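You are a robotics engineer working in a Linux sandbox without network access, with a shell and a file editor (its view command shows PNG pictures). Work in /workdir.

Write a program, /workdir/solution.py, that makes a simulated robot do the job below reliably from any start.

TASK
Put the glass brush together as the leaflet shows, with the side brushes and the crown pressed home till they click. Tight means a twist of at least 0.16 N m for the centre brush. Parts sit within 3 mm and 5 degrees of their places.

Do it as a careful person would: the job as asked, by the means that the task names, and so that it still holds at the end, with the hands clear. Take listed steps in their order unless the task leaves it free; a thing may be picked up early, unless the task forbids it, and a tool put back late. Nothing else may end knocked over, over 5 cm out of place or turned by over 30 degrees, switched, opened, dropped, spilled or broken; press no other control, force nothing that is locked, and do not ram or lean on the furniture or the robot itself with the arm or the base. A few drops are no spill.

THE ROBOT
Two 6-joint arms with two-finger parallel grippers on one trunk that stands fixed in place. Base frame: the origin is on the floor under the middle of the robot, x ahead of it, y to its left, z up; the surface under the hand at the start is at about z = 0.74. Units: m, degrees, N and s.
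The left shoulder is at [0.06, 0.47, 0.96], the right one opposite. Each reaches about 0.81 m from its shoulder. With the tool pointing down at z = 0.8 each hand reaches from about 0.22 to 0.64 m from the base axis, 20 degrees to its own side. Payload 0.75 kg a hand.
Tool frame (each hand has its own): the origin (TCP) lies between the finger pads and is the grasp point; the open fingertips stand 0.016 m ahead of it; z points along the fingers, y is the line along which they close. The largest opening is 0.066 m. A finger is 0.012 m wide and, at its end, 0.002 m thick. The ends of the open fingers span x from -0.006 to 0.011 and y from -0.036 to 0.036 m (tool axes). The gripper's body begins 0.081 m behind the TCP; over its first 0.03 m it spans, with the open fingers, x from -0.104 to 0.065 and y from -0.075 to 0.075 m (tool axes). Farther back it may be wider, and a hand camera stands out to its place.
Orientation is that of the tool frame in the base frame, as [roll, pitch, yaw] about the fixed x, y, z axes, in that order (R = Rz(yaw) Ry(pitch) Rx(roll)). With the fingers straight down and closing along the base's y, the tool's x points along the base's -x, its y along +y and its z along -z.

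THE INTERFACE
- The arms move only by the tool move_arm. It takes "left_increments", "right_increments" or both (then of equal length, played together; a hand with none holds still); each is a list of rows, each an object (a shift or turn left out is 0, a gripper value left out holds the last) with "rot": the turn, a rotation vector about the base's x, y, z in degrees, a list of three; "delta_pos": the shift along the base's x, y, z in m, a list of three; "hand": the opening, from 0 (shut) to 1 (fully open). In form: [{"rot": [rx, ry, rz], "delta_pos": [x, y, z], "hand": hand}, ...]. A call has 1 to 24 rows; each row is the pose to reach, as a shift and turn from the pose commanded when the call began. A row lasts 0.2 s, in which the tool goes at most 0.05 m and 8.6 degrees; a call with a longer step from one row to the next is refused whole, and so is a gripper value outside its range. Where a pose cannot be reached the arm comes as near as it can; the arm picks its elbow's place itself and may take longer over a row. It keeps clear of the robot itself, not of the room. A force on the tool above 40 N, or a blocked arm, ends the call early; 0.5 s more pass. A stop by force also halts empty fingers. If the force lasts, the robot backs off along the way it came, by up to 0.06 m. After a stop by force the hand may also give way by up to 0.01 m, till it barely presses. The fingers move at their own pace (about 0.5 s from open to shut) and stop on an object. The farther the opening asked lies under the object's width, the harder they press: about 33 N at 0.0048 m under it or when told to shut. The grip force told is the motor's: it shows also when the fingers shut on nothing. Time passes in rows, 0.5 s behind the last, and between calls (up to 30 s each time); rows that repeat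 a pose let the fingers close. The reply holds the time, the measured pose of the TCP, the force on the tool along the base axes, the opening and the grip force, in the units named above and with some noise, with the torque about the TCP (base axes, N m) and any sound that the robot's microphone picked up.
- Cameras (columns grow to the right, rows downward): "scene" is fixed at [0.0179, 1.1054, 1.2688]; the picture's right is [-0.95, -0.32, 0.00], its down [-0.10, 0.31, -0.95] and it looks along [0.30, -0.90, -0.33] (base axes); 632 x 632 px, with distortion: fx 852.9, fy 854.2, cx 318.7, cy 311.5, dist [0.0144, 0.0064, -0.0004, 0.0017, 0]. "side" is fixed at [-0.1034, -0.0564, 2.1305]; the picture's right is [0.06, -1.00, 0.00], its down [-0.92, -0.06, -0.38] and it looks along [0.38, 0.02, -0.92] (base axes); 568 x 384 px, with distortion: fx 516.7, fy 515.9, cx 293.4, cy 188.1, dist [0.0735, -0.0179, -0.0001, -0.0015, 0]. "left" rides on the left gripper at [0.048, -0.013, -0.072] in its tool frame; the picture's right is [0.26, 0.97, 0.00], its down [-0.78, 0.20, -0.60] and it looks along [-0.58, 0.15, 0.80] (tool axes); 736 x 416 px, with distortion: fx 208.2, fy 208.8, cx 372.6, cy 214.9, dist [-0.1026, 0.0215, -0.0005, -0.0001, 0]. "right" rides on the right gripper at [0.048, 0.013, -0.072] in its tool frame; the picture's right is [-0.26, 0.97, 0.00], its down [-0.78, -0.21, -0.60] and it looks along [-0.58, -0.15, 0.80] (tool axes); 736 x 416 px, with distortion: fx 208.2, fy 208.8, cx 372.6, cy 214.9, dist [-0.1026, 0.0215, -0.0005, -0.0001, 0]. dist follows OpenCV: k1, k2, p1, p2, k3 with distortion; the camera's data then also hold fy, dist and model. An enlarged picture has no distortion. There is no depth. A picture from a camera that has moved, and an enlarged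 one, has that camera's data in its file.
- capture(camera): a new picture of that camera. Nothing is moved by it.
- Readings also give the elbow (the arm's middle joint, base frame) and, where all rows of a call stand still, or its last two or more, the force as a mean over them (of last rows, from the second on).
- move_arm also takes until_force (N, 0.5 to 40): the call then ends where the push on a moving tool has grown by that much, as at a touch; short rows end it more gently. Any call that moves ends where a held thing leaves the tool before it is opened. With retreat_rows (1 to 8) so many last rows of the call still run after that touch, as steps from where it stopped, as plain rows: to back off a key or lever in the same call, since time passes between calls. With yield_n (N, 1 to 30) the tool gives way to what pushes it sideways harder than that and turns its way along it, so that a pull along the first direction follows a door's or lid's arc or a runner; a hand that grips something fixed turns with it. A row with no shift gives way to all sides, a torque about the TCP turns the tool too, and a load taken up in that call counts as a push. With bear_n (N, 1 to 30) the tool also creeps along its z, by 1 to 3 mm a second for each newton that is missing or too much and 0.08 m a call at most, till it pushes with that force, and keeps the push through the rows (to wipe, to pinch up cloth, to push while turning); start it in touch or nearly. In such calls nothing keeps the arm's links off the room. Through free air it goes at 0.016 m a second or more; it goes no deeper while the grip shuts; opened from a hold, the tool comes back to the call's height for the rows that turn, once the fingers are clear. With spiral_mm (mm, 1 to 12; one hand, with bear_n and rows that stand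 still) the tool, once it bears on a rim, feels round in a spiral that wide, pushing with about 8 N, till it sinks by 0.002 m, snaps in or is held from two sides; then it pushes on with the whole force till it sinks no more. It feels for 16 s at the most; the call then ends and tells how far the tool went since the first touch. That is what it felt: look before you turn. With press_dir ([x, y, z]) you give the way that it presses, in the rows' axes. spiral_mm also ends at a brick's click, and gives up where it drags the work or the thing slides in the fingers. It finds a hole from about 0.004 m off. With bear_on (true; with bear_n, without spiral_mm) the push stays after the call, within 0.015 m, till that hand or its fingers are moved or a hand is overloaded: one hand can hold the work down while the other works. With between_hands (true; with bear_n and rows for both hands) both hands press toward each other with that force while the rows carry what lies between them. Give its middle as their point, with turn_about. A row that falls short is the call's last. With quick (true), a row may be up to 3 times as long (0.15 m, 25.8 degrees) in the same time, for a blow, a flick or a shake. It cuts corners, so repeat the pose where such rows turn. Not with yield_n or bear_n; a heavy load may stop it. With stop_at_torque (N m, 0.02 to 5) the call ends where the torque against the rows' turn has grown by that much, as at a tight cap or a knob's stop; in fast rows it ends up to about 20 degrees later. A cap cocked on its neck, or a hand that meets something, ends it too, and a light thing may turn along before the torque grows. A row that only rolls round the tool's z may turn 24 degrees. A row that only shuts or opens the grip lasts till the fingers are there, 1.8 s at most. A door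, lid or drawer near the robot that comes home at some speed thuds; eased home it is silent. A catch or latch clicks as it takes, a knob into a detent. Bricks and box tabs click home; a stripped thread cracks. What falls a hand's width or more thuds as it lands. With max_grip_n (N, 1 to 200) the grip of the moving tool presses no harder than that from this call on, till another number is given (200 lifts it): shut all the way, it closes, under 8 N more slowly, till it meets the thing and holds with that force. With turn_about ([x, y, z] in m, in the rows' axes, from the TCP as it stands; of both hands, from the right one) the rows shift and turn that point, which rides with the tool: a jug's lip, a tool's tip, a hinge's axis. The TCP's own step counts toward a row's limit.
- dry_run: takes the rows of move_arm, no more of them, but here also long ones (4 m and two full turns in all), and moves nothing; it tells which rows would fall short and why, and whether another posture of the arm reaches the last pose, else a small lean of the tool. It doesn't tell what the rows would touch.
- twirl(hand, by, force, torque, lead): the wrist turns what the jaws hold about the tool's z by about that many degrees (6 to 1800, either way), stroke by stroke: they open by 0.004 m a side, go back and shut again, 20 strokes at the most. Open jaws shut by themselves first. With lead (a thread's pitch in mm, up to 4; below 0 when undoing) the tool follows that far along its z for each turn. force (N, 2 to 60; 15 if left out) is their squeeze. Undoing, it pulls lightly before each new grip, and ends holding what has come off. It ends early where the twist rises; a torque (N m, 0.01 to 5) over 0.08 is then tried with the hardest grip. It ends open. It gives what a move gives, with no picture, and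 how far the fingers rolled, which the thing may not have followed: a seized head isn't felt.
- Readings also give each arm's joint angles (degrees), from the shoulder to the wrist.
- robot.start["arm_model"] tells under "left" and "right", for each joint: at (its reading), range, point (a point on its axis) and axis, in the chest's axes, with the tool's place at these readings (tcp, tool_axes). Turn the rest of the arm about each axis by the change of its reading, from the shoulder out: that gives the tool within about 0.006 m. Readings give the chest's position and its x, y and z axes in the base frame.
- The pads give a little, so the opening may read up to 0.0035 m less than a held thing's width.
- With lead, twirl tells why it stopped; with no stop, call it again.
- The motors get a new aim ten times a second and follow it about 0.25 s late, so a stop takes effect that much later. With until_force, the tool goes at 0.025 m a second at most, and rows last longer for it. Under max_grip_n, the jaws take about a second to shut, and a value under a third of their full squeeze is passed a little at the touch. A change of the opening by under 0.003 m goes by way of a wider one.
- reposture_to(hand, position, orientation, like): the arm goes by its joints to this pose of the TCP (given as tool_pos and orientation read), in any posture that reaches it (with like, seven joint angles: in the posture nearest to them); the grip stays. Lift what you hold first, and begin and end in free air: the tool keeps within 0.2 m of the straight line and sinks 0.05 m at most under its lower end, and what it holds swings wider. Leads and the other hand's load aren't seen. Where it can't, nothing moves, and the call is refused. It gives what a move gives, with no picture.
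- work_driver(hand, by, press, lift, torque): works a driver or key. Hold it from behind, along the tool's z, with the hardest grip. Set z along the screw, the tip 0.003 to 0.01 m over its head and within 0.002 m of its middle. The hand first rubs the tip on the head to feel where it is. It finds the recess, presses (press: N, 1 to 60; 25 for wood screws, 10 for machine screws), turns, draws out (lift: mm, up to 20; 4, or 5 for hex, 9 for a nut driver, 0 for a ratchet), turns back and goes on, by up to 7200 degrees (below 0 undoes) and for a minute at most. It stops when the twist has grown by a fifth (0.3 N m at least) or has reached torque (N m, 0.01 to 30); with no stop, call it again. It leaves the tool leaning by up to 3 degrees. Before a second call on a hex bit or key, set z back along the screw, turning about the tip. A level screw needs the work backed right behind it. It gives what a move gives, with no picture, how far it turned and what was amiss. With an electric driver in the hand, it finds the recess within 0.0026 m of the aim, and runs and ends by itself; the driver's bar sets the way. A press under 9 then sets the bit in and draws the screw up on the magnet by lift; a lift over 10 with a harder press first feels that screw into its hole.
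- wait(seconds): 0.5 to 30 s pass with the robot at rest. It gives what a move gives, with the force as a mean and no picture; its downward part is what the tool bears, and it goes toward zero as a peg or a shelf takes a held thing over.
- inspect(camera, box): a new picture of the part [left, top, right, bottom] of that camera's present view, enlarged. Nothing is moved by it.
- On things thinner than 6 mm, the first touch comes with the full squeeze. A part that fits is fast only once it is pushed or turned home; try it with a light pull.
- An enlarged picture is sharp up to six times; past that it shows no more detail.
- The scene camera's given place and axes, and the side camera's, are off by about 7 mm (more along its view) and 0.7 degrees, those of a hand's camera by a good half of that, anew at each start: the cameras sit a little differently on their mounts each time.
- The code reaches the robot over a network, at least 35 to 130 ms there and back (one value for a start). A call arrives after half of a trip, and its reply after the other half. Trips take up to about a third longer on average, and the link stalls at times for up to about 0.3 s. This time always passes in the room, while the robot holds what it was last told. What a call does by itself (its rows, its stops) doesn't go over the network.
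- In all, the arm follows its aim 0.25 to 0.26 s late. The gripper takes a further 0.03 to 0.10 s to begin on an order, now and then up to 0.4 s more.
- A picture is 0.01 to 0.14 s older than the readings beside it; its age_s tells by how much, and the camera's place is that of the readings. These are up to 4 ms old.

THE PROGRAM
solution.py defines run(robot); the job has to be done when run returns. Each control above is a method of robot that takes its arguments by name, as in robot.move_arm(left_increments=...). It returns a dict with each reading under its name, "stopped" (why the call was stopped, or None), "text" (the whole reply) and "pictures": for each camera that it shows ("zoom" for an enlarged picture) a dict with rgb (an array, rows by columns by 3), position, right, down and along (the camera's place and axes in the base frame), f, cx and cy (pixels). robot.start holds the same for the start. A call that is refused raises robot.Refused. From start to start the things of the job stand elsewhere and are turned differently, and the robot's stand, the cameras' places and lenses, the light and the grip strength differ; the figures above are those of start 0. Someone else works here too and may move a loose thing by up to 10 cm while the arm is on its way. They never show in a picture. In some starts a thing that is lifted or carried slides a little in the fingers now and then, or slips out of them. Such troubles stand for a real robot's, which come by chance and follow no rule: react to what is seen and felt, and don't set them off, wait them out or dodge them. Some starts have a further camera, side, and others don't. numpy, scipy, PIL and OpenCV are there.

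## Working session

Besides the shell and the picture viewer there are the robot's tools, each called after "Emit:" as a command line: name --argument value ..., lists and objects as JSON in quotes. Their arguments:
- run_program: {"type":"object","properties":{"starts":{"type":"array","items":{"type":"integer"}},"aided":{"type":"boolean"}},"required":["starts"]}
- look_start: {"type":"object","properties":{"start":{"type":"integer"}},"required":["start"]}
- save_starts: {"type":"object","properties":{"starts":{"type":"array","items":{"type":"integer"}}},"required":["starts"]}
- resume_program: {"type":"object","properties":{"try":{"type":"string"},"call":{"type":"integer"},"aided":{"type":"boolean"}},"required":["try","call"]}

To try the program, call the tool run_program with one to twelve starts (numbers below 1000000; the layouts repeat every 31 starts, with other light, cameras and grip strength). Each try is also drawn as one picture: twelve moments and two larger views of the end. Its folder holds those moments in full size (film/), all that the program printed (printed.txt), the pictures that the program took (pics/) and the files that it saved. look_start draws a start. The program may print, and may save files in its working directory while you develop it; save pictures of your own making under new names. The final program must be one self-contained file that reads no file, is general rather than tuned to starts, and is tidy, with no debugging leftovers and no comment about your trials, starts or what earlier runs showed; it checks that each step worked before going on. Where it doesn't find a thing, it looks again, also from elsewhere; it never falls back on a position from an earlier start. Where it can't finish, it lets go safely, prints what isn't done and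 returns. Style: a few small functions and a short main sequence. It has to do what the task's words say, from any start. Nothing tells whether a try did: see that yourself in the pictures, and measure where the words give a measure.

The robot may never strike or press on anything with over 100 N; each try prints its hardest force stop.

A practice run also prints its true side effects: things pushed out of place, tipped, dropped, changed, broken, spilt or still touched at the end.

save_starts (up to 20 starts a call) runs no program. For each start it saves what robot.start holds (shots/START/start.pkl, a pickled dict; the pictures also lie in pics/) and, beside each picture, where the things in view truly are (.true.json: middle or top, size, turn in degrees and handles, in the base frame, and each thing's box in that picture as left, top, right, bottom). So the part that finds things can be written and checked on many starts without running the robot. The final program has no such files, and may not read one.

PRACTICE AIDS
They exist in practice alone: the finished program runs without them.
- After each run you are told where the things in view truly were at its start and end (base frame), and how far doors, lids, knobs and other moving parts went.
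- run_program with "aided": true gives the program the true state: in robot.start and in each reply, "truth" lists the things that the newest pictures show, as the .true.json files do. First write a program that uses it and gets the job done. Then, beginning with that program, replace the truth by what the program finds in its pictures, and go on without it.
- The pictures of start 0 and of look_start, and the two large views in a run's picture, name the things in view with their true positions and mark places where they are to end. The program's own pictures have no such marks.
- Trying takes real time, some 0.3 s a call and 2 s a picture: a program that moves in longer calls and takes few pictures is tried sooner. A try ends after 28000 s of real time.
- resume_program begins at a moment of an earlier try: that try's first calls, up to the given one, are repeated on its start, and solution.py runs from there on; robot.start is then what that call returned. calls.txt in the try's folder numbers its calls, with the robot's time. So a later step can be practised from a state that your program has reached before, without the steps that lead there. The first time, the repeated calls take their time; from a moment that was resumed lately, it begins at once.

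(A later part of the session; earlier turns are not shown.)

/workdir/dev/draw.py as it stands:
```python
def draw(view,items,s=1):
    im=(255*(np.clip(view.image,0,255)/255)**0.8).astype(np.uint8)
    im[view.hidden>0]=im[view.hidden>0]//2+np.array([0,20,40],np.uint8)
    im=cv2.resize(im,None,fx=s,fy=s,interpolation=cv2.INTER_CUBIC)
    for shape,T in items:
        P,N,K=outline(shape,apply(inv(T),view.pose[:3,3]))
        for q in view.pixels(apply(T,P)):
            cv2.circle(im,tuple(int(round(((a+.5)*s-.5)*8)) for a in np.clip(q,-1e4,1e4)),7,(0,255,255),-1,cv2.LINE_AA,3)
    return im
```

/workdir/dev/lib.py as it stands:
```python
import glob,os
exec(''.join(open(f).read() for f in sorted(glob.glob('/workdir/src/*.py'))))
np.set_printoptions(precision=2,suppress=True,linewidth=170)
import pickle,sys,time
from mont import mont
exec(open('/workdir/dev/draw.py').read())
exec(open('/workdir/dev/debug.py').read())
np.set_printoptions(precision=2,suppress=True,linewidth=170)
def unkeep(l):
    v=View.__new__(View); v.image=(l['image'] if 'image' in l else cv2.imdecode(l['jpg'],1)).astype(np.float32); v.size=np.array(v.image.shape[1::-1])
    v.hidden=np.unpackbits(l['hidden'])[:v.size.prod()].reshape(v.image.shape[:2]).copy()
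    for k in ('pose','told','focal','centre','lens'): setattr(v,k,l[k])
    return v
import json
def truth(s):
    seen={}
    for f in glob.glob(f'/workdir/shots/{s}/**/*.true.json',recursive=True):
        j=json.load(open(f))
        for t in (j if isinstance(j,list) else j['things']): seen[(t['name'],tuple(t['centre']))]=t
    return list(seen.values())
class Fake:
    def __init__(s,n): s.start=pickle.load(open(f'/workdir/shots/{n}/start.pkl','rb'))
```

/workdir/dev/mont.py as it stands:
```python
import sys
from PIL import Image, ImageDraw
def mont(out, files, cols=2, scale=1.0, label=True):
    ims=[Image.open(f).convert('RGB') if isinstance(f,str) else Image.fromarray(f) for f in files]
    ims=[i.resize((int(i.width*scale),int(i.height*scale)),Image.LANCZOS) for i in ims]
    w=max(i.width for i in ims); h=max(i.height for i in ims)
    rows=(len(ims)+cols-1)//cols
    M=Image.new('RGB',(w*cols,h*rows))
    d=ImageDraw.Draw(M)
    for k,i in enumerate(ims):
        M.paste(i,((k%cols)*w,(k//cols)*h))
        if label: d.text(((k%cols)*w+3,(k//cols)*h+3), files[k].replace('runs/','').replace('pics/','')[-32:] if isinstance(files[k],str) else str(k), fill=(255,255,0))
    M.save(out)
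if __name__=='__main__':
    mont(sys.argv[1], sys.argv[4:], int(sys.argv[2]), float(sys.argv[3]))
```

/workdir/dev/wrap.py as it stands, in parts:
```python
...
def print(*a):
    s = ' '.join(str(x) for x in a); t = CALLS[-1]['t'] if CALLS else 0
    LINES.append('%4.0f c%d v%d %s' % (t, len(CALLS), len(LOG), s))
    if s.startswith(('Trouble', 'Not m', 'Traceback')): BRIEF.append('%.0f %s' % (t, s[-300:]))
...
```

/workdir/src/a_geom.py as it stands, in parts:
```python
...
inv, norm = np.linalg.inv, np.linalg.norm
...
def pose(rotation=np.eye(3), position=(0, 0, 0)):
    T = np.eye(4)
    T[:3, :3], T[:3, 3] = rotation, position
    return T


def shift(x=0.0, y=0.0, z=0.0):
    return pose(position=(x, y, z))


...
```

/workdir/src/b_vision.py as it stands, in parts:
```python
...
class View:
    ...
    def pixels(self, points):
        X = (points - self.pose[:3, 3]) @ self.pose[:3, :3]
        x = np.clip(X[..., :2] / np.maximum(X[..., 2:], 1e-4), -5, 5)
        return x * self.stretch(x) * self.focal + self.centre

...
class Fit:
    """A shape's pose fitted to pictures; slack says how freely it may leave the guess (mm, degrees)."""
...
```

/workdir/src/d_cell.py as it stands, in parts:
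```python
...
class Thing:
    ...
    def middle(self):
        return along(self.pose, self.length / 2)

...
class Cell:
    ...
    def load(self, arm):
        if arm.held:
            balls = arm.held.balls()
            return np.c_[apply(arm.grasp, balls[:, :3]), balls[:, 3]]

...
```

View /workdir/start0/pics/000_side.png

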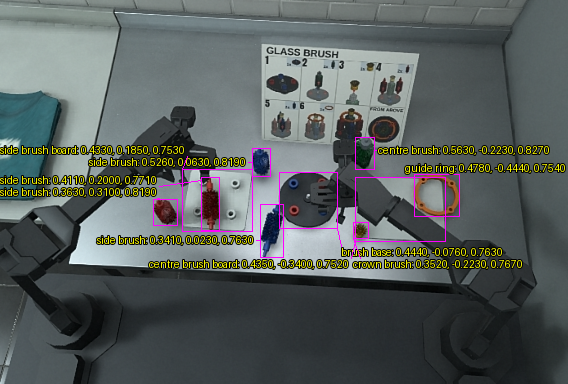

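```bash
cd /workdir; export PYTHONPATH=$PYTHONPATH:dev; ls shots; python3 - <<'E'
from lib import *
for s in range(16):
    try: T=truth(s)
    except Exception as e: print(s,e); continue
    print('--',s)
    for t in sorted(T,key=lambda t:t['name']):
        if 'board' in t['name'] or 'leaf' in t['name'] or 'base' in t['name']: continue
        print('  ',t['name'][:6],np.round(np.array(t['centre'])*1000).astype(int),np.round(np.array(t['size'])*1000).astype(int),round(t.get('yaw',0)),end=';')
    print()
E
cut -c1-200 runs/017_start0/lines.txt | tail -n +91 | head -60
```

```text
0
1
10
11
12
13
14
15
2
3
4
5
6
7
8
9
-- 0
   centre [ 563 -223  827] [ 54  54 174] 56;   crown  [ 352 -223  767] [38 38 38] 101;   guide  [ 478 -444  754] [126 126  12] 84;   side b [363 310 819] [ 46  46 158] -31;   side b [526  63 819] [ 46  46 158] -153;   side b [341  23 763] [ 46  46 158] 79;   side b [411 200 771] [ 46  46 158] 98;
-- 1
   centre [ 568 -370  767] [ 54  54 174] -101;   crown  [ 535 -213  759] [38 38 38] 121;   guide  [ 383 -472  753] [126 126  12] 130;   side b [331 159 771] [ 46  46 158] -177;   side b [318 -69 819] [ 46  46 158] -63;   side b [463 327 819] [ 46  46 158] -95;   side b [527 153 819] [ 46  46 158] 18;
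-- 2
   centre [ 582 -307  827] [ 54  54 174] 116;   crown  [ 469 -267  767] [38 38 38] 88;   guide  [ 485 -483  753] [126 126  12] -120;   side b [566 148 819] [ 46  46 158] 12;   side b [367 273 819] [ 46  46 158] -176;   side b [525  63 819] [ 46  46 158] 170;   side b [503 279 819] [ 46  46 158] -116;
-- 3
   centre [ 413 -315  835] [ 54  54 174] 1;   crown  [ 462 -238  759] [38 38 38] 109;   guide  [ 337 -546  752] [126 126  12] -36;   side b [416 244 819] [ 46  46 158] -63;   side b [467 164 771] [ 46  46 158] -30;   side b [467  41 770] [ 46  46 158] 158;   side b [354  23 819] [ 46  46 158] -21;
-- 4
   centre [ 446 -250  827] [ 54  54 174] 24;   crown  [ 244 -411  767] [38 38 38] -51;   guide  [ 337 -521  754] [126 126  12] -80;   side b [320 267 819] [ 46  46 158] -34;   side b [579 161 763] [ 46  46 158] -177;   side b [466  51 819] [ 46  46 158] 162;   side b [353  27 819] [ 46  46 158] -136;
-- 5
   centre [ 442 -201  827] [ 54  54 174] 101;   crown  [ 272 -192  759] [38 38 38] 44;   guide  [ 359 -392  754] [126 126  12] 67;   side b [440 151 819] [ 46  46 158] -19;   side b [448 283 819] [ 46  46 158] -53;   side b [302  64 819] [ 46  46 158] 81;   side b [351 283 771] [ 46  46 158] 102;
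-- 6
   centre [ 553 -220  827] [ 54  54 174] 83;   crown  [ 601 -138  759] [38 38 38] -56;   guide  [ 518 -342  754] [126 126  12] 75;   side b [483 387 819] [ 46  46 158] -27;   side b [559 294 819] [ 46  46 158] 86;   side b [439 239 773] [ 46  46 158] 34;   side b [366 132 819] [ 46  46 158] 169;
-- 7
   centre [ 582 -253  827] [ 54  54 174] -5;   crown  [ 418 -453  767] [38 38 38] 17;   guide  [ 531 -466  753] [126 126  12] -172;   side b [364 119 772] [ 46  46 158] -34;   side b [437 280 819] [ 46  46 158] -140;   side b [564  53 819] [ 46  46 158] 27;   side b [561 229 763] [ 46  46 158] -24;
-- 8
   centre [ 576 -311  827] [ 54  54 174] -135;   crown  [ 371 -305  767] [38 38 38] 12;   guide  [ 529 -457  753] [126 126  12] -176;   side b [394 247 819] [ 46  46 158] 94;   side b [536 251 819] [ 46  46 158] -34;   side b [486  32 819] [ 46  46 158] -42;   side b [571 138 819] [ 46  46 158] -173;
-- 9
   centre [ 485 -247  835] [ 54  54 174] -141;   crown  [ 575 -221  759] [38 38 38] -51;   guide  [ 432 -429  753] [126 126  12] -25;   side b [358 237 771] [ 46  46 158] 128;   side b [578 204 819] [ 46  46 158] 94;   side b [457 380 819] [ 46  46 158] 65;   side b [540 351 819] [ 46  46 158] -13;
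-- 10
   centre [ 414 -268  835] [ 54  54 174] -93;   crown  [ 297 -255  767] [38 38 38] -9;   guide  [ 369 -413  754] [126 126  12] 51;   side b [518 203 819] [ 46  46 158] -49;   side b [299 122 771] [ 46  46 158] -41;   side b [473 311 819] [ 46  46 158] 2;   side b [368 328 819] [ 46  46 158] 87;
-- 11
   centre [ 479 -164  835] [ 54  54 174] -91;   crown  [518  29 759] [38 38 38] 94;   guide  [ 535 -360  754] [126 126  12] -152;   side b [375 331 771] [ 46  46 158] -93;   side b [573 335 819] [ 46  46 158] -114;   side b [529 208 771] [ 46  46 158] -162;   side b [554  97 819] [ 46  46 158] 122;
-- 12
   centre [ 311 -273  835] [ 54  54 174] 67;   crown  [ 479 -242  759] [38 38 38] 157;   guide  [ 347 -483  754] [126 126  12] -40;   side b [313 154 773] [ 46  46 158] 26;   side b [306 366 763] [ 46  46 158] 35;   side b [375  20 819] [ 46  46 158] 149;   side b [434 270 763] [ 46  46 158] -85;
-- 13
   centre [ 545 -287  827] [ 54  54 174] -9;   crown  [ 317 -196  759] [38 38 38] -129;   guide  [ 455 -412  754] [126 126  12] -170;   side b [471 151 819] [ 46  46 158] -94;   side b [470  66 819] [ 46  46 158] 76;   side b [491 243 819] [ 46  46 158] 167;   side b [392 278 771] [ 46  46 158] 166;
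-- 14
   centre [ 395 -245  835] [ 54  54 174] -173;   crown  [ 281 -158  759] [38 38 38] -154;   guide  [ 435 -452  752] [126 126  12] 45;   side b [415 323 819] [ 46  46 158] 72;   side b [520 151 819] [ 46  46 158] -149;   side b [413 107 771] [ 46  46 158] 65;   side b [499 278 819] [ 46  46 158] -93;
-- 15
   centre [ 538 -268  827] [ 54  54 174] -86;   crown  [ 457 -192  759] [38 38 38] -159;   guide  [ 319 -445  754] [126 126  12] -171;   side b [448  67 819] [ 46  46 158] -73;   side b [340 317 819] [ 46  46 158] 52;   side b [530  94 819] [ 46  46 158] -170;   side b [469 215 771] [ 46  46 158] -175;
1166 c299 v84  see crown 1 mid [-0.8 -0.5 -0.6] rot [0. 0. 0.] s0.31 n85
1171 c302 v85   grip t1171 [ 0.1  0.6 -0.4] F [ 1.1 -0.5 -1. ] w29.7 
1200 c310 v85  see crown 2 mid [ 4.4 -1.8 15.8] rot [ 5.2 -0.   4.6] s0.20 n39
1200 c310 v87 Trouble: the crown is not where it should be.
1294 c332 v95  find base [437.5 -79.5 843.4] s0.64 1187
1294 c332 v95  find red br [411.6 198.7 771.8] s0.54 674
1294 c332 v95  find red br [361.1 307.4 820.8] s0.39 198
1294 c332 v95  find blue b [527.1  62.  819.7] s0.52 283
1294 c332 v95  find blue b [341.4  22.2 764. ] s0.55 561
1294 c332 v95  find guide  [ 480.1 -446.3  754.3] s0.65 889
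1331 c340 v95  see crown 2 mid [ 4.2 -2.9  3.1] rot [-5.8  7.5  4.8] s0.19 n100
1331 c340 v97 Trouble: the crown is not where it should be.
1414 c360 v105  find base [437.9 -78.9 842.8] s0.58 1752
1414 c360 v105  find red br [411.7 198.6 772.4] s0.45 589
1414 c360 v105  find red br [361.1 307.8 820.1] s0.48 293
1414 c360 v105  find blue b [527.3  61.6 820.3] s0.44 371
1414 c360 v105  find blue b [342.2  22.4 761.9] s0.47 581
1414 c360 v105  find guide  [ 480.  -446.5  754.4] s0.69 517
1452 c368 v105  see crown 2 mid [6.9 9.7 1.5] rot [ 1.6  8.1 -3.9] s0.18 n110
1452 c368 v107 Trouble: the crown is not where it should be.
1541 c390 v115  find base [437.9 -79.3 842.9] s0.56 1577
1541 c390 v115  find red br [411.8 198.6 771.5] s0.47 761
1541 c390 v115  find red br [361.8 309.6 817.8] s0.37 275
1541 c390 v115  find blue b [527.7  61.2 819.4] s0.36 406
1541 c390 v115  find blue b [341.7  22.  761.9] s0.49 510
1541 c390 v115  find guide  [ 479.8 -446.2  755.3] s0.69 964
1576 c397 v115  see crown 2 mid [ 7.3 10.2  0.3] rot [-2.   3.5  0. ] s0.20 n103
1576 c397 v117 Trouble: the crown is not where it should be.
1660 c417 v125  find base [438.3 -79.2 842.6] s0.46 831
1660 c417 v125  find red br [409.9 198.8 770.3] s0.47 416
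1660 c417 v125  find red br [362.  310.  818.5] s0.42 245
1660 c417 v125  find blue b [526.6  61.7 819.7] s0.36 239
1660 c417 v125  find blue b [342.5  21.5 762.4] s0.45 425
1660 c417 v125  find guide  [ 481.2 -446.9  753.7] s0.70 625
1694 c424 v125  see crown 2 mid [  5.9 -13.    4.7] rot [ 0.4 -1.2  4.4] s0.25 n85
1694 c424 v127  see base 2 mid [-0.1  0.4 -0.8] rot [ 0.1 -0.2 -0.2] s0.68 n906
1701 c428 v127   hover t1701 [ 0.3  0.1 -0.2] F [3.4 3.1 1.1] w28.7 
1703 c429 v127   down t1703 [ 0.7  1.  13.9] F [ 2.5  1.8 10.9] w28.7 
1721 c435 v127  see crown 2 mid [-3.   5.3  4.5] rot [-6.1  7.4 -0.1] s0.33 n71
1721 c435 v129  see base 2 mid [-0.3 -0.4 -0.1] rot [ 0.1 -0.   0. ] s0.66 n728
1726 c438 v129   hover t1726 [-0.1  0.2 -0.1] F [-2.3 -1.1 -1.5] w28.7 
1729 c439 v129   down t1729 [1.9 1.4 7. ] F [13.5 12.8  8. ] w28.7 
1730 c440 v129   press t1730 [1.8 1.5 6.9] F [0.5 1.  4.1] w28.7 
1731 c441 v129   press t1731 [1.8 1.5 6.8] F [-0.4  0.5  6.4] w28.7 
1732 c442 v129   press t1732 [1.8 1.7 6.4] F [-9.4 -8.4  4.7] w28.7 
1734 c443 v129   press t1734 [2.  1.5 4.7] F [-8.6 -7.4  6.7] w28.7 
1735 c444 v129   press t1735 [2.2 1.8 4.6] F [-9.1 -8.1 10.9] w28.7 
1736 c445 v129   press t1736 [2.2 1.7 4.5] F [-10.6  -9.4  13.7] w28.7 
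1737 c446 v129   press t1737 [2.3 1.8 4.5] F [-12.3 -10.8  16.5] w28.7 
1738 c447 v129   press t1738 [2.7 2.1 4.3] F [ 4.1  4.1 32.6] w28.7 
1739 c448 v129   press t1739 [2.6 2.1 4.3] F [-7.7 -6.4 27.7] w28.7 
1741 c449 v129   press t1741 [2.7 2.2 4.2] F [-0.3 -1.4 36.4] w28.7 
1760 c455 v129  see crown 2 mid [ 7.9  6.8 -1.1] rot [-3.7  0.   8.1] s0.18 n105
1760 c455 v131 Trouble: the crown is not where it should be.
1846 c477 v139  find base [437.9 -79.3 842.7] s0.61 1409
1846 c477 v139  find red br [411.5 198.6 772. ] s0.51 541
1846 c477 v139  find red br [362.6 308.9 818.9] s0.52 278
1846 c477 v139  find blue b [527.   62.  819.8] s0.48 377
1846 c477 v139  find blue b [342.   21.7 763.6] s0.58 477
1846 c477 v139  find guide  [ 480.1 -446.1  755.8] s0.72 1118
```

```bash
cd /workdir; cat runs/017_start1/printed.txt; for s in 1 2 3 7; do echo == $s; grep -n -A22 "strokes" runs/017_start$s/lines.txt | cut -c1-170 | grep -v "^--" | head -24; done
```

```text
mounted 7 cpu 66 | 
== 1
25: 451 c112 v18 strokes right 20 21
26- 463 c115 v18  see base 1 mid [ 0.  -0.2  0.6] rot [ 0.1  0.1 -0. ] s0.73 n403
27- 475 c120 v19   stroke 120 M [-0.35, 0.36, -0.12] [ 0.3  0.2 -1.3] None
28- 482 c122 v19  see base 1 mid [-0.2  0.  -0.1] rot [ 0.1 -0.  -0. ] s0.74 n332
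29- 491 c125 v20   stroke 120 M [0.38, -0.35, 0.18] [ 0.9 -0.1  0. ] None
30- 498 c127 v20  see base 1 mid [0.3 0.2 0.1] rot [-0.  0. -0.] s0.75 n334
31- 511 c132 v21   stroke 120 M [0.34, -0.1, 0.06] [ 0.3 -0.2 -3.3] None
32- 518 c134 v21  see base 1 mid [-0.3 -0.1 -0.3] rot [-0.   0.   0.2] s0.75 n331
33- 531 c139 v22   stroke 120 M [0.53, -0.37, 0.2] [ 0.6 -0.1 -3. ] None
34- 538 c141 v22  see base 1 mid [0.6 0.1 0.3] rot [-0.   0.  -0.2] s0.74 n338
35- 551 c145 v23   stroke 120 M [0.35, -0.27, 0.21] [-0.3 -0.2 -1.5] None
36- 558 c147 v23  see base 1 mid [-0.4 -0.3  0.1] rot [ 0.1 -0.  -0. ] s0.76 n344
37- 569 c151 v24   stroke 120 M [-0.08, 0.17, -0.01] [ 0.3 -0.3 -1. ] None
38- 576 c153 v24  see base 1 mid [-0.2  0.1 -0.1] rot [-0.  0.  0.] s0.77 n341
39- 590 c158 v25   stroke 120 M [0.34, -0.42, 0.12] [-0.4 -0.  -0.5] None
40- 597 c160 v25  see base 1 mid [1.5 1.  0.1] rot [-0.1  0.  -0.1] s0.72 n351
41- 610 c165 v26   stroke 120 M [-0.19, -0.06, 0.02] [-0.2 -0.9 -1.6] None
42- 617 c167 v26  see base 1 mid [-1.2 -0.9 -0.1] rot [ 0.1 -0.1 -0.1] s0.76 n326
43- 631 c172 v27   stroke 120 M [-0.27, 0.34, -0.17] [-0.7 -2.7 -0.7] None
44- 638 c174 v27  see base 1 mid [-0.6 -2.8  0.1] rot [-0.1  0.  -2.5] s0.73 n330
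45- 645 c179 v28   stroke 6 M [0.13, -0.45, -0.35] [-1.7  0.1  0.2] stopped in row 3 (right hand): the torque grew by the amount asked; the commanded pose is now the meas
46- 648 c181 v28  see base 1 mid [-2.  -0.3 -0.2] rot [ 0. -0.  2.] s0.73 n327
47- 656 c186 v29   stroke 6 M [0.06, -0.32, -0.34] [-2.3  1.   2.4] stopped in row 3 (right hand): the torque grew by the amount asked; the commanded pose is now the meas
== 2
51: 733 c169 v45 strokes right 0 41
52- 755 c174 v45  see base 1 mid [ 0.4 -0.2 -0.2] rot [-0.  -0.2 -0. ] s0.78 n481
53- 773 c180 v46   stroke 240 M [0.08, 0.29, 0.02] [-1.1 -1.1 -1. ] None
54- 784 c183 v46  see base 1 mid [ 0.6 -2.7  0.1] rot [ 0.1 -0.  15. ] s0.49 n449
55- 802 c189 v47   stroke 240 M [-0.08, 0.27, 0.05] [-0.8  0.9  2.8] None
56- 813 c192 v47  see base 1 mid [-0.1  0.4  0. ] rot [0.  0.1 0.5] s0.50 n452
57- 831 c198 v48   stroke 240 M [-0.36, 0.41, 0.0] [-0.2  0.4  1.6] None
58- 842 c201 v48  see base 1 mid [ 0.  -0.2 -0. ] rot [-0.1 -0.  -0.3] s0.49 n447
59- 858 c206 v49   stroke 240 M [-0.35, 0.55, 0.08] [-0.2 -0.2 -1.1] None
60- 870 c209 v49  see base 1 mid [ 0.1  0.1 -0.1] rot [0.1 0.  0.3] s0.50 n457
61- 886 c215 v50   stroke 240 M [-0.05, 0.0, 0.17] [-0.6  0.1 -1.9] None
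62- 897 c218 v50  see base 1 mid [-0.1  0.   0. ] rot [ 0.   0.  -0.1] s0.50 n460
63- 905 c223 v51   stroke 18 M [0.03, -0.08, -0.31] [ 0.6 -0.1  2.4] stopped in row 4 (right hand): the torque grew by the amount asked; the commanded pose is now the mea
64- 909 c225 v51  see base 1 mid [ 0.1 -0.3  0.1] rot [-0.1 -0.  -0.2] s0.50 n455
65- 916 c230 v52   stroke 6 M [-0.28, 0.23, -0.34] [-0.3  0.7  1.8] stopped in row 3 (right hand): the torque grew by the amount asked; the commanded pose is now the meas
66- 940 c238 v52  see base 2 mid [ 0.3  0.4 -0.7] rot [ 0.   0.3 -0.5] s0.23 n618
67- 940 c238 v54 Trouble: the base is not where it should be.
68-1027 c258 v62  find base [ 471.6 -118.2  759.6] s0.22 471
69-1027 c258 v62  find base [ 471.7 -118.2  760.1] s0.58 1268
70-1027 c258 v62  find centre [ 471.7 -118.1  857.4] s0.47 727
71-1027 c258 v62  find crown [ 464.4 -271.4  762.5] s0.39 210
72-1027 c258 v62  find red br [562.7 145.8 819.8] s0.50 394
73-1027 c258 v62  find red br [501.3 277.4 820.6] s0.54 308
80:1052 c262 v64 strokes right 0 41
== 3
21: 398 c99 v15 strokes right 0 41
22- 417 c104 v15  see base 1 mid [ 0.4 -0.1  0.8] rot [ 0.  -0.2  0. ] s0.76 n493
23- 435 c110 v16   stroke 240 M [-0.43, 0.48, 0.04] [-1.1  0.1  0.4] None
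24- 447 c113 v16  see base 1 mid [ 0.1 -0.5  0.2] rot [ 0.  -0.  -0.2] s0.77 n439
25- 459 c117 v17   stroke 240 M [0.09, 0.11, 0.03] [-0.2 -0.3 -1.1] None
26- 471 c120 v17  see base 1 mid [-0.1  0.1 -0.2] rot [-0. -0.  0.] s0.77 n445
27- 486 c126 v18   stroke 240 M [-0.15, 0.18, 0.02] [ 0.3 -1.  -0.7] None
28- 498 c129 v18  see base 1 mid [ 0.3 -0.2  0.1] rot [-0.  0.  0.] s0.75 n441
29- 510 c133 v19   stroke 240 M [-0.24, 0.3, 0.09] [ 0.4 -0.5 -0.9] None
30- 522 c136 v19  see base 1 mid [-0.1  0.3  0. ] rot [ 0.1 -0.  -0. ] s0.76 n441
31- 533 c141 v20   stroke 126 M [-0.22, -0.32, -0.34] [-0.5  1.7 -1.1] stopped in row 22 (right hand): the torque grew by the amount asked; the commanded pose is now the 
32- 541 c144 v20  see base 1 mid [-2.   0.6 -0.1] rot [-0.   0.  -5.2] s0.76 n460
33- 548 c149 v21   stroke 6 M [0.04, -0.33, -0.33] [-2.4  0.4  3.3] stopped in row 3 (right hand): the torque grew by the amount asked; the commanded pose is now the meas
34- 571 c157 v21  see base 2 mid [-0.1  0.3 -0.3] rot [-0.1  0.1  0.1] s0.78 n595
35- 571 c157 v23  see centre 2 mid [ 0.  -0.   0.3] rot [-0. -0. -0.] s0.60 n578
36- 571 c157 v23   above seat 0.3
37- 571 c157 v23 The centre brush is mounted.
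38- 585 c160 v23  see crown 2 mid [ 1.  -3.2  0.6] rot [4.5 4.3 0. ] s0.31 n195
39- 585 c160 v25 Trouble: no hand can bring the crown to its place.
40- 648 c177 v33  find base [ 407.5 -113.5  842.7] s0.65 1635
41- 648 c177 v33  find crown [ 462.3 -248.2  757.5] s0.31 124
42- 648 c177 v33  find crown [ 471.4 -245.4  755. ] s0.38 137
43- 648 c177 v33  find red br [358.8  18.3 820.2] s0.64 449
== 7
31: 511 c120 v25 strokes right 0 41
32- 529 c125 v25  see base 1 mid [ 0.5 -0.   0.4] rot [ 0.1 -0.2  0.1] s0.71 n478
33- 545 c130 v26   stroke 240 M [-0.04, 0.24, 0.05] [-0.2 -0.1 -1.4] None
34- 557 c133 v26  see base 1 mid [-0.5  0.5  0. ] rot [ 0.   0.  -0.5] s0.72 n438
35- 571 c138 v27   stroke 240 M [0.2, -0.04, 0.06] [ 0.4 -0.5 -1. ] None
36- 583 c141 v27  see base 1 mid [0.1 0.2 0. ] rot [-0.1 -0.  -0.1] s0.74 n429
37- 598 c146 v28   stroke 240 M [-0.25, 0.62, 0.04] [-0.2 -0.7 -1.3] None
38- 610 c149 v28  see base 1 mid [ 0.4 -1.   0.3] rot [ 0.   0.  -0.8] s0.71 n443
39- 625 c154 v29   stroke 240 M [0.17, 0.04, 0.01] [-0.2 -0.8 -0.5] None
40- 636 c157 v29  see base 1 mid [ 0.   0.2 -0.1] rot [ 0. -0.  0.] s0.73 n436
41- 649 c161 v30   stroke 126 M [0.16, -0.24, -0.25] [-0.2 -0.6 -0.1] stopped in row 22 (right hand): the torque grew by the amount asked; the commanded pose is now the m
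42- 656 c164 v30  see base 1 mid [ 0.2  0.1 -0.2] rot [0. 0. 0.] s0.72 n451
43- 664 c169 v31   stroke 6 M [0.37, -0.36, -0.32] [ 0.5 -0.9  3.8] stopped in row 3 (right hand): the torque grew by the amount asked; the commanded pose is now the meas
44- 686 c176 v31  see base 2 mid [-0.3 -0.  -0.4] rot [-0.1  0.1 -0. ] s0.76 n541
45- 686 c176 v33  see centre 2 mid [ 0.1 -0.3  0.2] rot [ 0.1 -0.2 -0. ] s0.51 n566
46- 686 c176 v33   above seat 0.2
47- 686 c176 v33 The centre brush is mounted.
48- 706 c180 v33  see crown 2 mid [2.1 2.8 3.7] rot [-0.1  0.1  0. ] s0.70 n216
49- 706 c180 v35 take crown right 0 True cost 0.61
50- 718 c183 v35  see crown 1 mid [ 0.5 -0.  -1. ] rot [ 0. -0. -0.] s0.65 n67
51- 723 c186 v36   grip t723 [ 0.3 -0.6 -0.5] F [ 2.5 -0.4  1.6] w29.9 
52- 752 c194 v36  see crown 2 mid [ 0.5 -0.4  5.9] rot [-0.7 -1.9 -0. ] s0.44 n85
53- 752 c194 v38  see base 2 mid [0.3 0.3 0.2] rot [ 0.1 -0.2  0.3] s0.55 n897
```

```bash
cd /workdir; export PYTHONPATH=$PYTHONPATH:dev; cat > dev/q1.py <<'E'
from lib import *
L=pickle.load(open('runs/017_start0/log.pkl','rb'))
views=[unkeep(l) for l in L[10:18]]
th=Thing('red brush',shift(0.363,0.310,0.74))
ims=[]
for v in views:
    f=Fit([v],th.shape,th.pose,(1,1,1,.2,.2,1),4)
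    print('%.2f'%f.score,f.count,(f.pose-th.pose)[:3,3]*1000, norm(v.pose[:3,3]-th.middle()))
    px=v.pixels(th.middle()).astype(int)
    im=draw(v,[(th.shape,th.pose)],3)
    im=cv2.copyMakeBorder(im,300,300,300,300,cv2.BORDER_CONSTANT)
    x,y=np.clip(px,0,v.size)*3+300
    ims.append(im[y-220:y+220,x-220:x+220])
mont('/tmp/a.png',ims,4,1)
E
python3 dev/q1.py
```

```text
0.33 71 [-1.05  1.19  0.6 ] 0.3676557287281179
0.52 168 [-1.7   0.97 -1.57] 0.36519072221956833
0.00 0 [0. 0. 0.] 0.45482951039309377
0.76 166 [ 1.3  -0.37 -2.26] 0.3039117459839116
0.00 0 [0. 0. 0.] 0.6834764772808247
0.20 67 [-1.54  0.44  0.01] 0.6666741910181276
0.09 164 [-1.39  0.52  0.63] 0.8651730549611099
0.11 156 [-0.84 -0.76 -0.9 ] 0.44867029925987234
```

View /tmp/a.png

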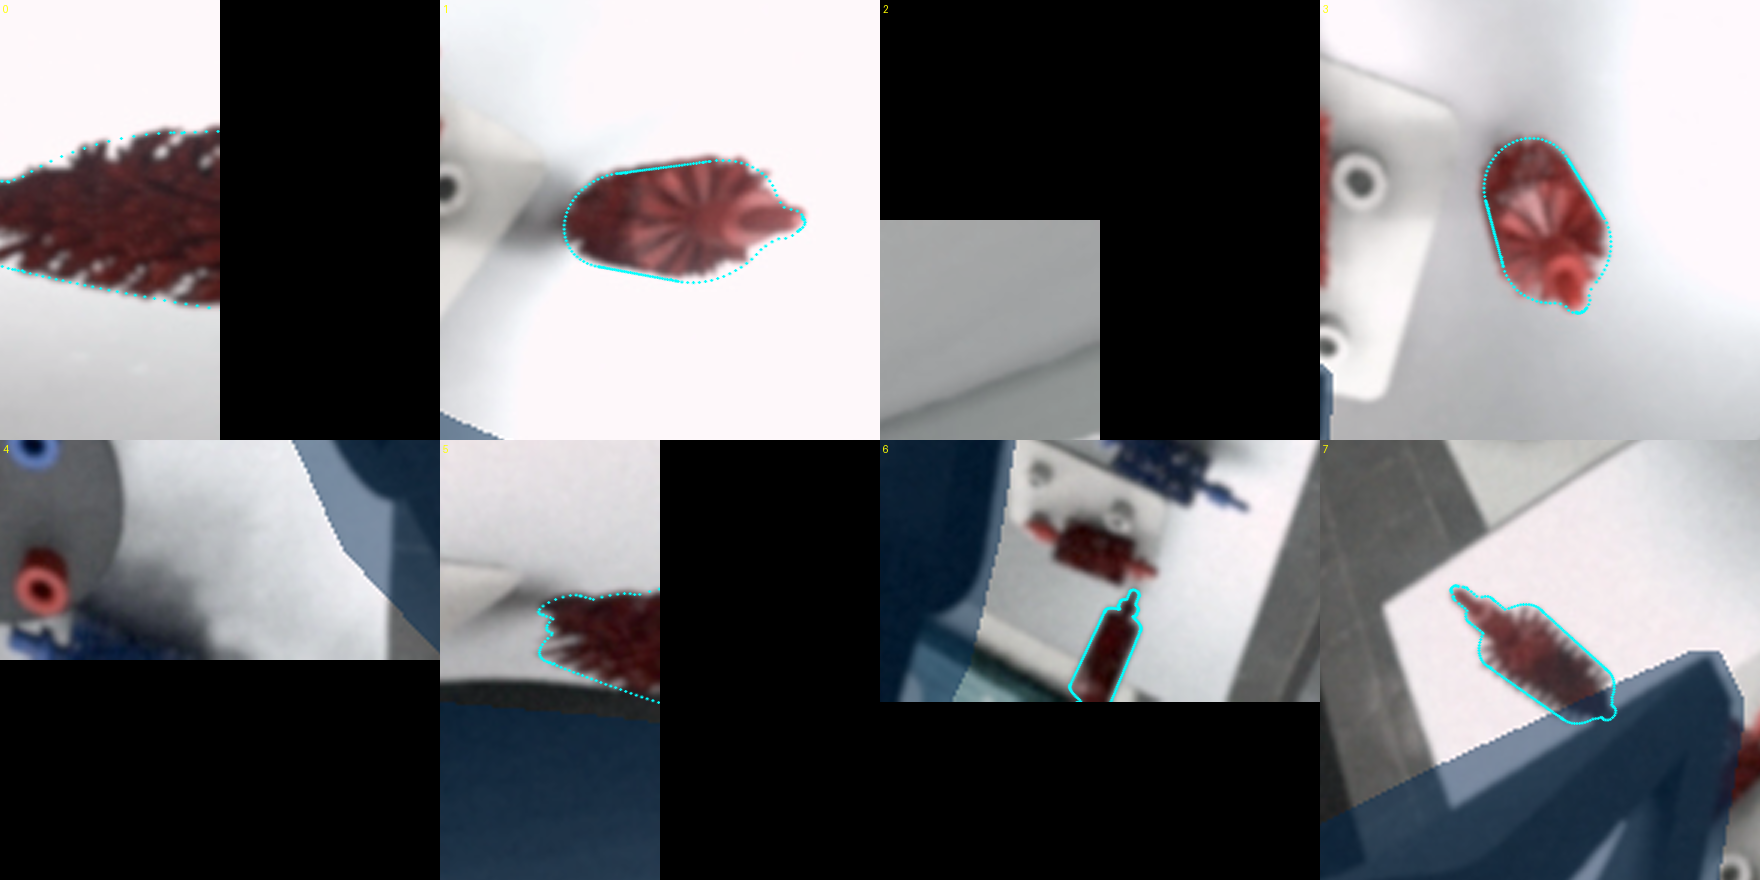

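```bash
cd /workdir; export PYTHONPATH=$PYTHONPATH:dev; python3 - <<'E'
import pickle,re,numpy as np
np.set_printoptions(precision=2,suppress=True,linewidth=170)
C=pickle.load(open('runs/017_start1/calls.pkl','rb'))
for i in range(172,190):
    c=C[i]; print(i,c['side'],'%.1f'%c['t'],re.search(r'left_tool_pos.*',c['text']).group(0),'q',np.degrees(c['q']),'aim-q',np.degrees(c['aim']-c['q']),c['moment'],'%.1f'%(c['width']*1000),bool(c['stopped']))
print(C[178]['text'])
E
cat runs/017_start{1,2,7}/lines.txt | grep -E "see (centre|crown|red|blue|guide).* 1 mid" | cut -c14-120
```

```text
172 right 632.3 left_tool_pos: [0.3248, 0.3995, 1.1155] q [ 52.21  42.5   52.53 -19.54  76.58  66.23] aim-q [ 0.17 -1.46 -1.22 -0.25  0.11 -0.19] [-0.19  0.21 -0.1 ] 45.4 False
173 right 637.7 left_tool_pos: [0.3248, 0.3995, 1.1155] q [ 39.65  43.77  49.01  17.28  79.98 -71.23] aim-q [ 0.05 -1.05 -0.75  0.1  -0.29 -0.44] [-0.21  0.18  0.09] 45.4 False
174 right 639.3 left_tool_pos: [0.3248, 0.3995, 1.1155] q [ 39.58  43.75  49.74  17.31  79.56 -72.17] aim-q [-0.07 -1.67 -0.31  0.12 -0.29  0.15] [ 0.23 -0.16 -0.04] 45.4 False
175 right 640.7 left_tool_pos: [0.3248, 0.3995, 1.1155] q [ 39.57  43.93  49.87  17.5   79.14 -72.12] aim-q [-0.06 -1.85 -0.44 -0.07  0.12  0.09] [-0.05 -0.08 -0.02] 45.4 False
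176 right 642.1 left_tool_pos: [0.3248, 0.3995, 1.1155] q [ 39.48  43.87  49.99  17.5   79.09 -72.13] aim-q [ 0.03 -1.79 -0.56 -0.07  0.18  0.1 ] [-0.04 -0.08 -0.01] 45.4 False
177 right 643.6 left_tool_pos: [0.3248, 0.3995, 1.1155] q [ 39.51  43.9   49.93  17.44  79.26 -72.18] aim-q [ 0.01 -1.82 -0.49 -0.01 -0.12  0.08] [ 0.44 -0.39 -0.15] 28.8 False
178 right 644.8 left_tool_pos: [0.3247, 0.3995, 1.1155] q [ 40.04  41.1   55.07  16.54  74.46 -65.03] aim-q [ 12.2   -0.75  -2.5  -36.35   1.66 131.12] [ 0.13 -0.45 -0.35] 28.8 True
179 right 646.2 left_tool_pos: [0.3248, 0.3995, 1.1155] q [ 39.99  41.03  54.51  16.46  74.96 -65.45] aim-q [ 0.04  0.06  0.55  0.08 -0.5   0.42] [ 0.26 -0.12 -0.11] 45.8 False
180 right 647.8 left_tool_pos: [0.3248, 0.3995, 1.1155] q [ 39.31  43.04  48.06  17.68  80.26 -72.8 ] aim-q [ 0.2  -0.96  1.36 -0.25 -0.99  0.78] [ 0.04 -0.2  -0.05] 45.8 False
181 right 649.8 left_tool_pos: [0.3248, 0.3995, 1.1155] q [ 39.5   43.36  49.33  17.42  79.45 -72.31] aim-q [ 0.11 -1.8   1.1   0.03 -0.67  0.23] [ 0.12 -0.2  -0.06] 45.8 False
182 right 651.6 left_tool_pos: [0.3248, 0.3995, 1.1155] q [ 39.58  43.27  50.36  17.63  78.41 -72.36] aim-q [ 0.04 -1.71  0.07 -0.19  0.37  0.28] [-0.09 -0.03  0.04] 45.8 False
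183 right 653.1 left_tool_pos: [0.3247, 0.3995, 1.1155] q [ 39.59  43.24  50.8   17.49  78.84 -72.26] aim-q [ 0.03 -1.68 -0.37 -0.04 -0.07  0.18] [-0.01  0.14  0.08] 45.8 False
184 right 654.5 left_tool_pos: [0.3247, 0.3995, 1.1155] q [ 39.6   43.19  50.88  17.49  78.8  -72.26] aim-q [ 0.01 -1.73 -0.58 -0.01  0.02  0.05] [-0.04 -0.29 -0.05] 28.6 False
185 right 655.5 left_tool_pos: [0.3247, 0.3995, 1.1155] q [ 40.09  41.76  53.44  16.87  76.62 -68.97] aim-q [ 12.3   -1.82  -0.07 -36.74  -0.81 135.32] [ 0.06 -0.32 -0.34] 28.8 True
186 right 657.8 left_tool_pos: [0.3247, 0.3995, 1.1155] q [ 40.06  41.74  53.51  17.    76.6  -69.23] aim-q [ 0.03  0.02 -0.07 -0.13  0.02  0.26] [-0.26  0.21  0.06] 45.8 False
187 right 659.5 left_tool_pos: [0.3247, 0.3995, 1.1156] q [ 39.27  42.36  49.06  17.99  79.85 -73.16] aim-q [ 0.35 -0.8   1.37 -0.55 -1.07  1.08] [ 0.15 -0.22 -0.04] 45.8 False
188 right 660.7 left_tool_pos: [0.3247, 0.3995, 1.1156] q [ 39.26  42.38  49.    17.99  79.89 -73.15] aim-q [ 0.11 -1.52  0.74 -0.16 -0.41  0.37] [ 0.15 -0.17 -0.07] 45.8 False
189 right 662.9 left_tool_pos: [0.3247, 0.3995, 1.1156] q [ 37.75  41.26  44.31  18.12  85.21 -73.07] aim-q [ 0.29 -2.11  0.49 -0.17 -0.13  0.47] [ 0.19 -0.23 -0.03] 45.8 False
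t: 644.8
left_tool_pos: [0.3247, 0.3995, 1.1155]
left_orientation: [-179.9, 15.7, 165.2]
left_force: [0.0, 0.6, -0.1]
left_moment: [0.01, -0.02, -0.02]
left_width: 0.0446
left_gripper_force: 0.1
left_joint angles: [14.8, -25.5, 0.0, 105.6, 0.2, 84.3, -0.1]
left_elbow: [-0.0132, 0.4889, 1.2561]
right_tool_pos: [0.4643, -0.0588, 0.9253]
right_orientation: [-178.9, 18.7, -77.9]
right_force: [-16.5, -11.7, -1.3]
right_moment: [0.13, -0.45, -0.35]
right_width: 0.0288
right_gripper_force: 32.8
right_joint angles: [40.0, 41.1, 0.0, 55.0, 16.5, 74.5, -65.0]
right_elbow: [0.2449, -0.3139, 1.1472]
right joints allow a turn about the tool's z of: [240.0, -110.0]
chest position: [0.0001, -0.0, 0.9599]
chest axes: [[1.0, 0.0, -0.0001], [0.0, 1.0, 0.0], [0.0001, 0.0, 1.0]]
stopped in row 3 (right hand): the torque grew by the amount asked; the commanded pose is now the measured one
 see centre 1 mid [-0.3 -0.2  0.6] rot [ 0. -0. -0.] s0.53 n232
 see centre 1 mid [-0.3  1.   0.3] rot [ 0. -0.  0.] s0.68 n86
  see crown 1 mid [ 0.7  0.5 -0.7] rot [0. 0. 0.] s0.70 n84
  see red br 1 mid [-0.3  0.3  0.6] rot [ 0.  -0.1  0. ] s0.79 n180
  see red br 1 mid [ 0.  -0.3  0.5] rot [-0.1  0.1  0. ] s0.75 n223
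  see red br 1 mid [0.8 0.1 0.4] rot [ 0.  -0.1 -0. ] s0.72 n50
  see blue b 1 mid [ 0.  -0.6  1.7] rot [0.  0.1 0. ] s0.81 n164
  see blue b 1 mid [-0.3  0.4  0.3] rot [-0.  0.  0.] s0.72 n195
  see guide  1 mid [ 0.1 -0.1  0.8] rot [0.1 0.1 0.2] s0.80 n210
  see centre 1 mid [-1.1 -0.6  1.6] rot [-0.1 -0.   0. ] s0.80 n229
  see crown 1 mid [ 0.  -0.1 -0.6] rot [ 0.  0. -0.] s0.66 n65
  see red br 1 mid [-0.2 -0.3 -0.1] rot [ 0.1 -0.1 -0. ] s0.68 n244
  see red br 1 mid [ 0.4 -1.4  1.5] rot [ 0.1  0.  -0. ] s0.66 n131
  see red br 1 mid [-0.5 -0.2 -0. ] rot [-0. -0.  0.] s0.74 n195
  see blue b 1 mid [ 0.7 -0.5  0. ] rot [-0.1 -0.  -0. ] s0.69 n193
1  see blue b 1 mid [-0.2  0.7  0.8] rot [-0. -0.  0.] s0.75 n167
8  see guide  1 mid [-0.5 -0.2  0. ] rot [-0.   0.1 -0.1] s0.86 n249
9  see guide  1 mid [-0.3  0.1  0.7] rot [-0.   0.1 -0.1] s0.84 n249
 see centre 1 mid [-0.2 -0.3  0.2] rot [-0. -0. -0.] s0.68 n234
  see crown 1 mid [ 0.5 -0.  -1. ] rot [ 0. -0. -0.] s0.65 n67
  see red br 1 mid [0.5 0.3 0.4] rot [-0.2 -0.  -0. ] s0.71 n221
  see red br 1 mid [-0.8 -0.2  0.8] rot [ 0.2  0.1 -0. ] s0.69 n117
  see red br 1 mid [-0.   0.2  0.5] rot [ 0. -0.  0.] s0.74 n254
  see red br 1 mid [ 0.5 -0.4  1.1] rot [ 0.  -0.1  0. ] s0.64 n125
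  see blue b 1 mid [-0.  -0.3 -0.1] rot [ 0.  -0.1  0. ] s0.69 n212
  see blue b 1 mid [ 0.3 -0.6  0. ] rot [ 0. -0. -0.] s0.68 n210
  see guide  1 mid [0.1 0.2 0.3] rot [ 0.1  0.  -0.1] s0.80 n240
```

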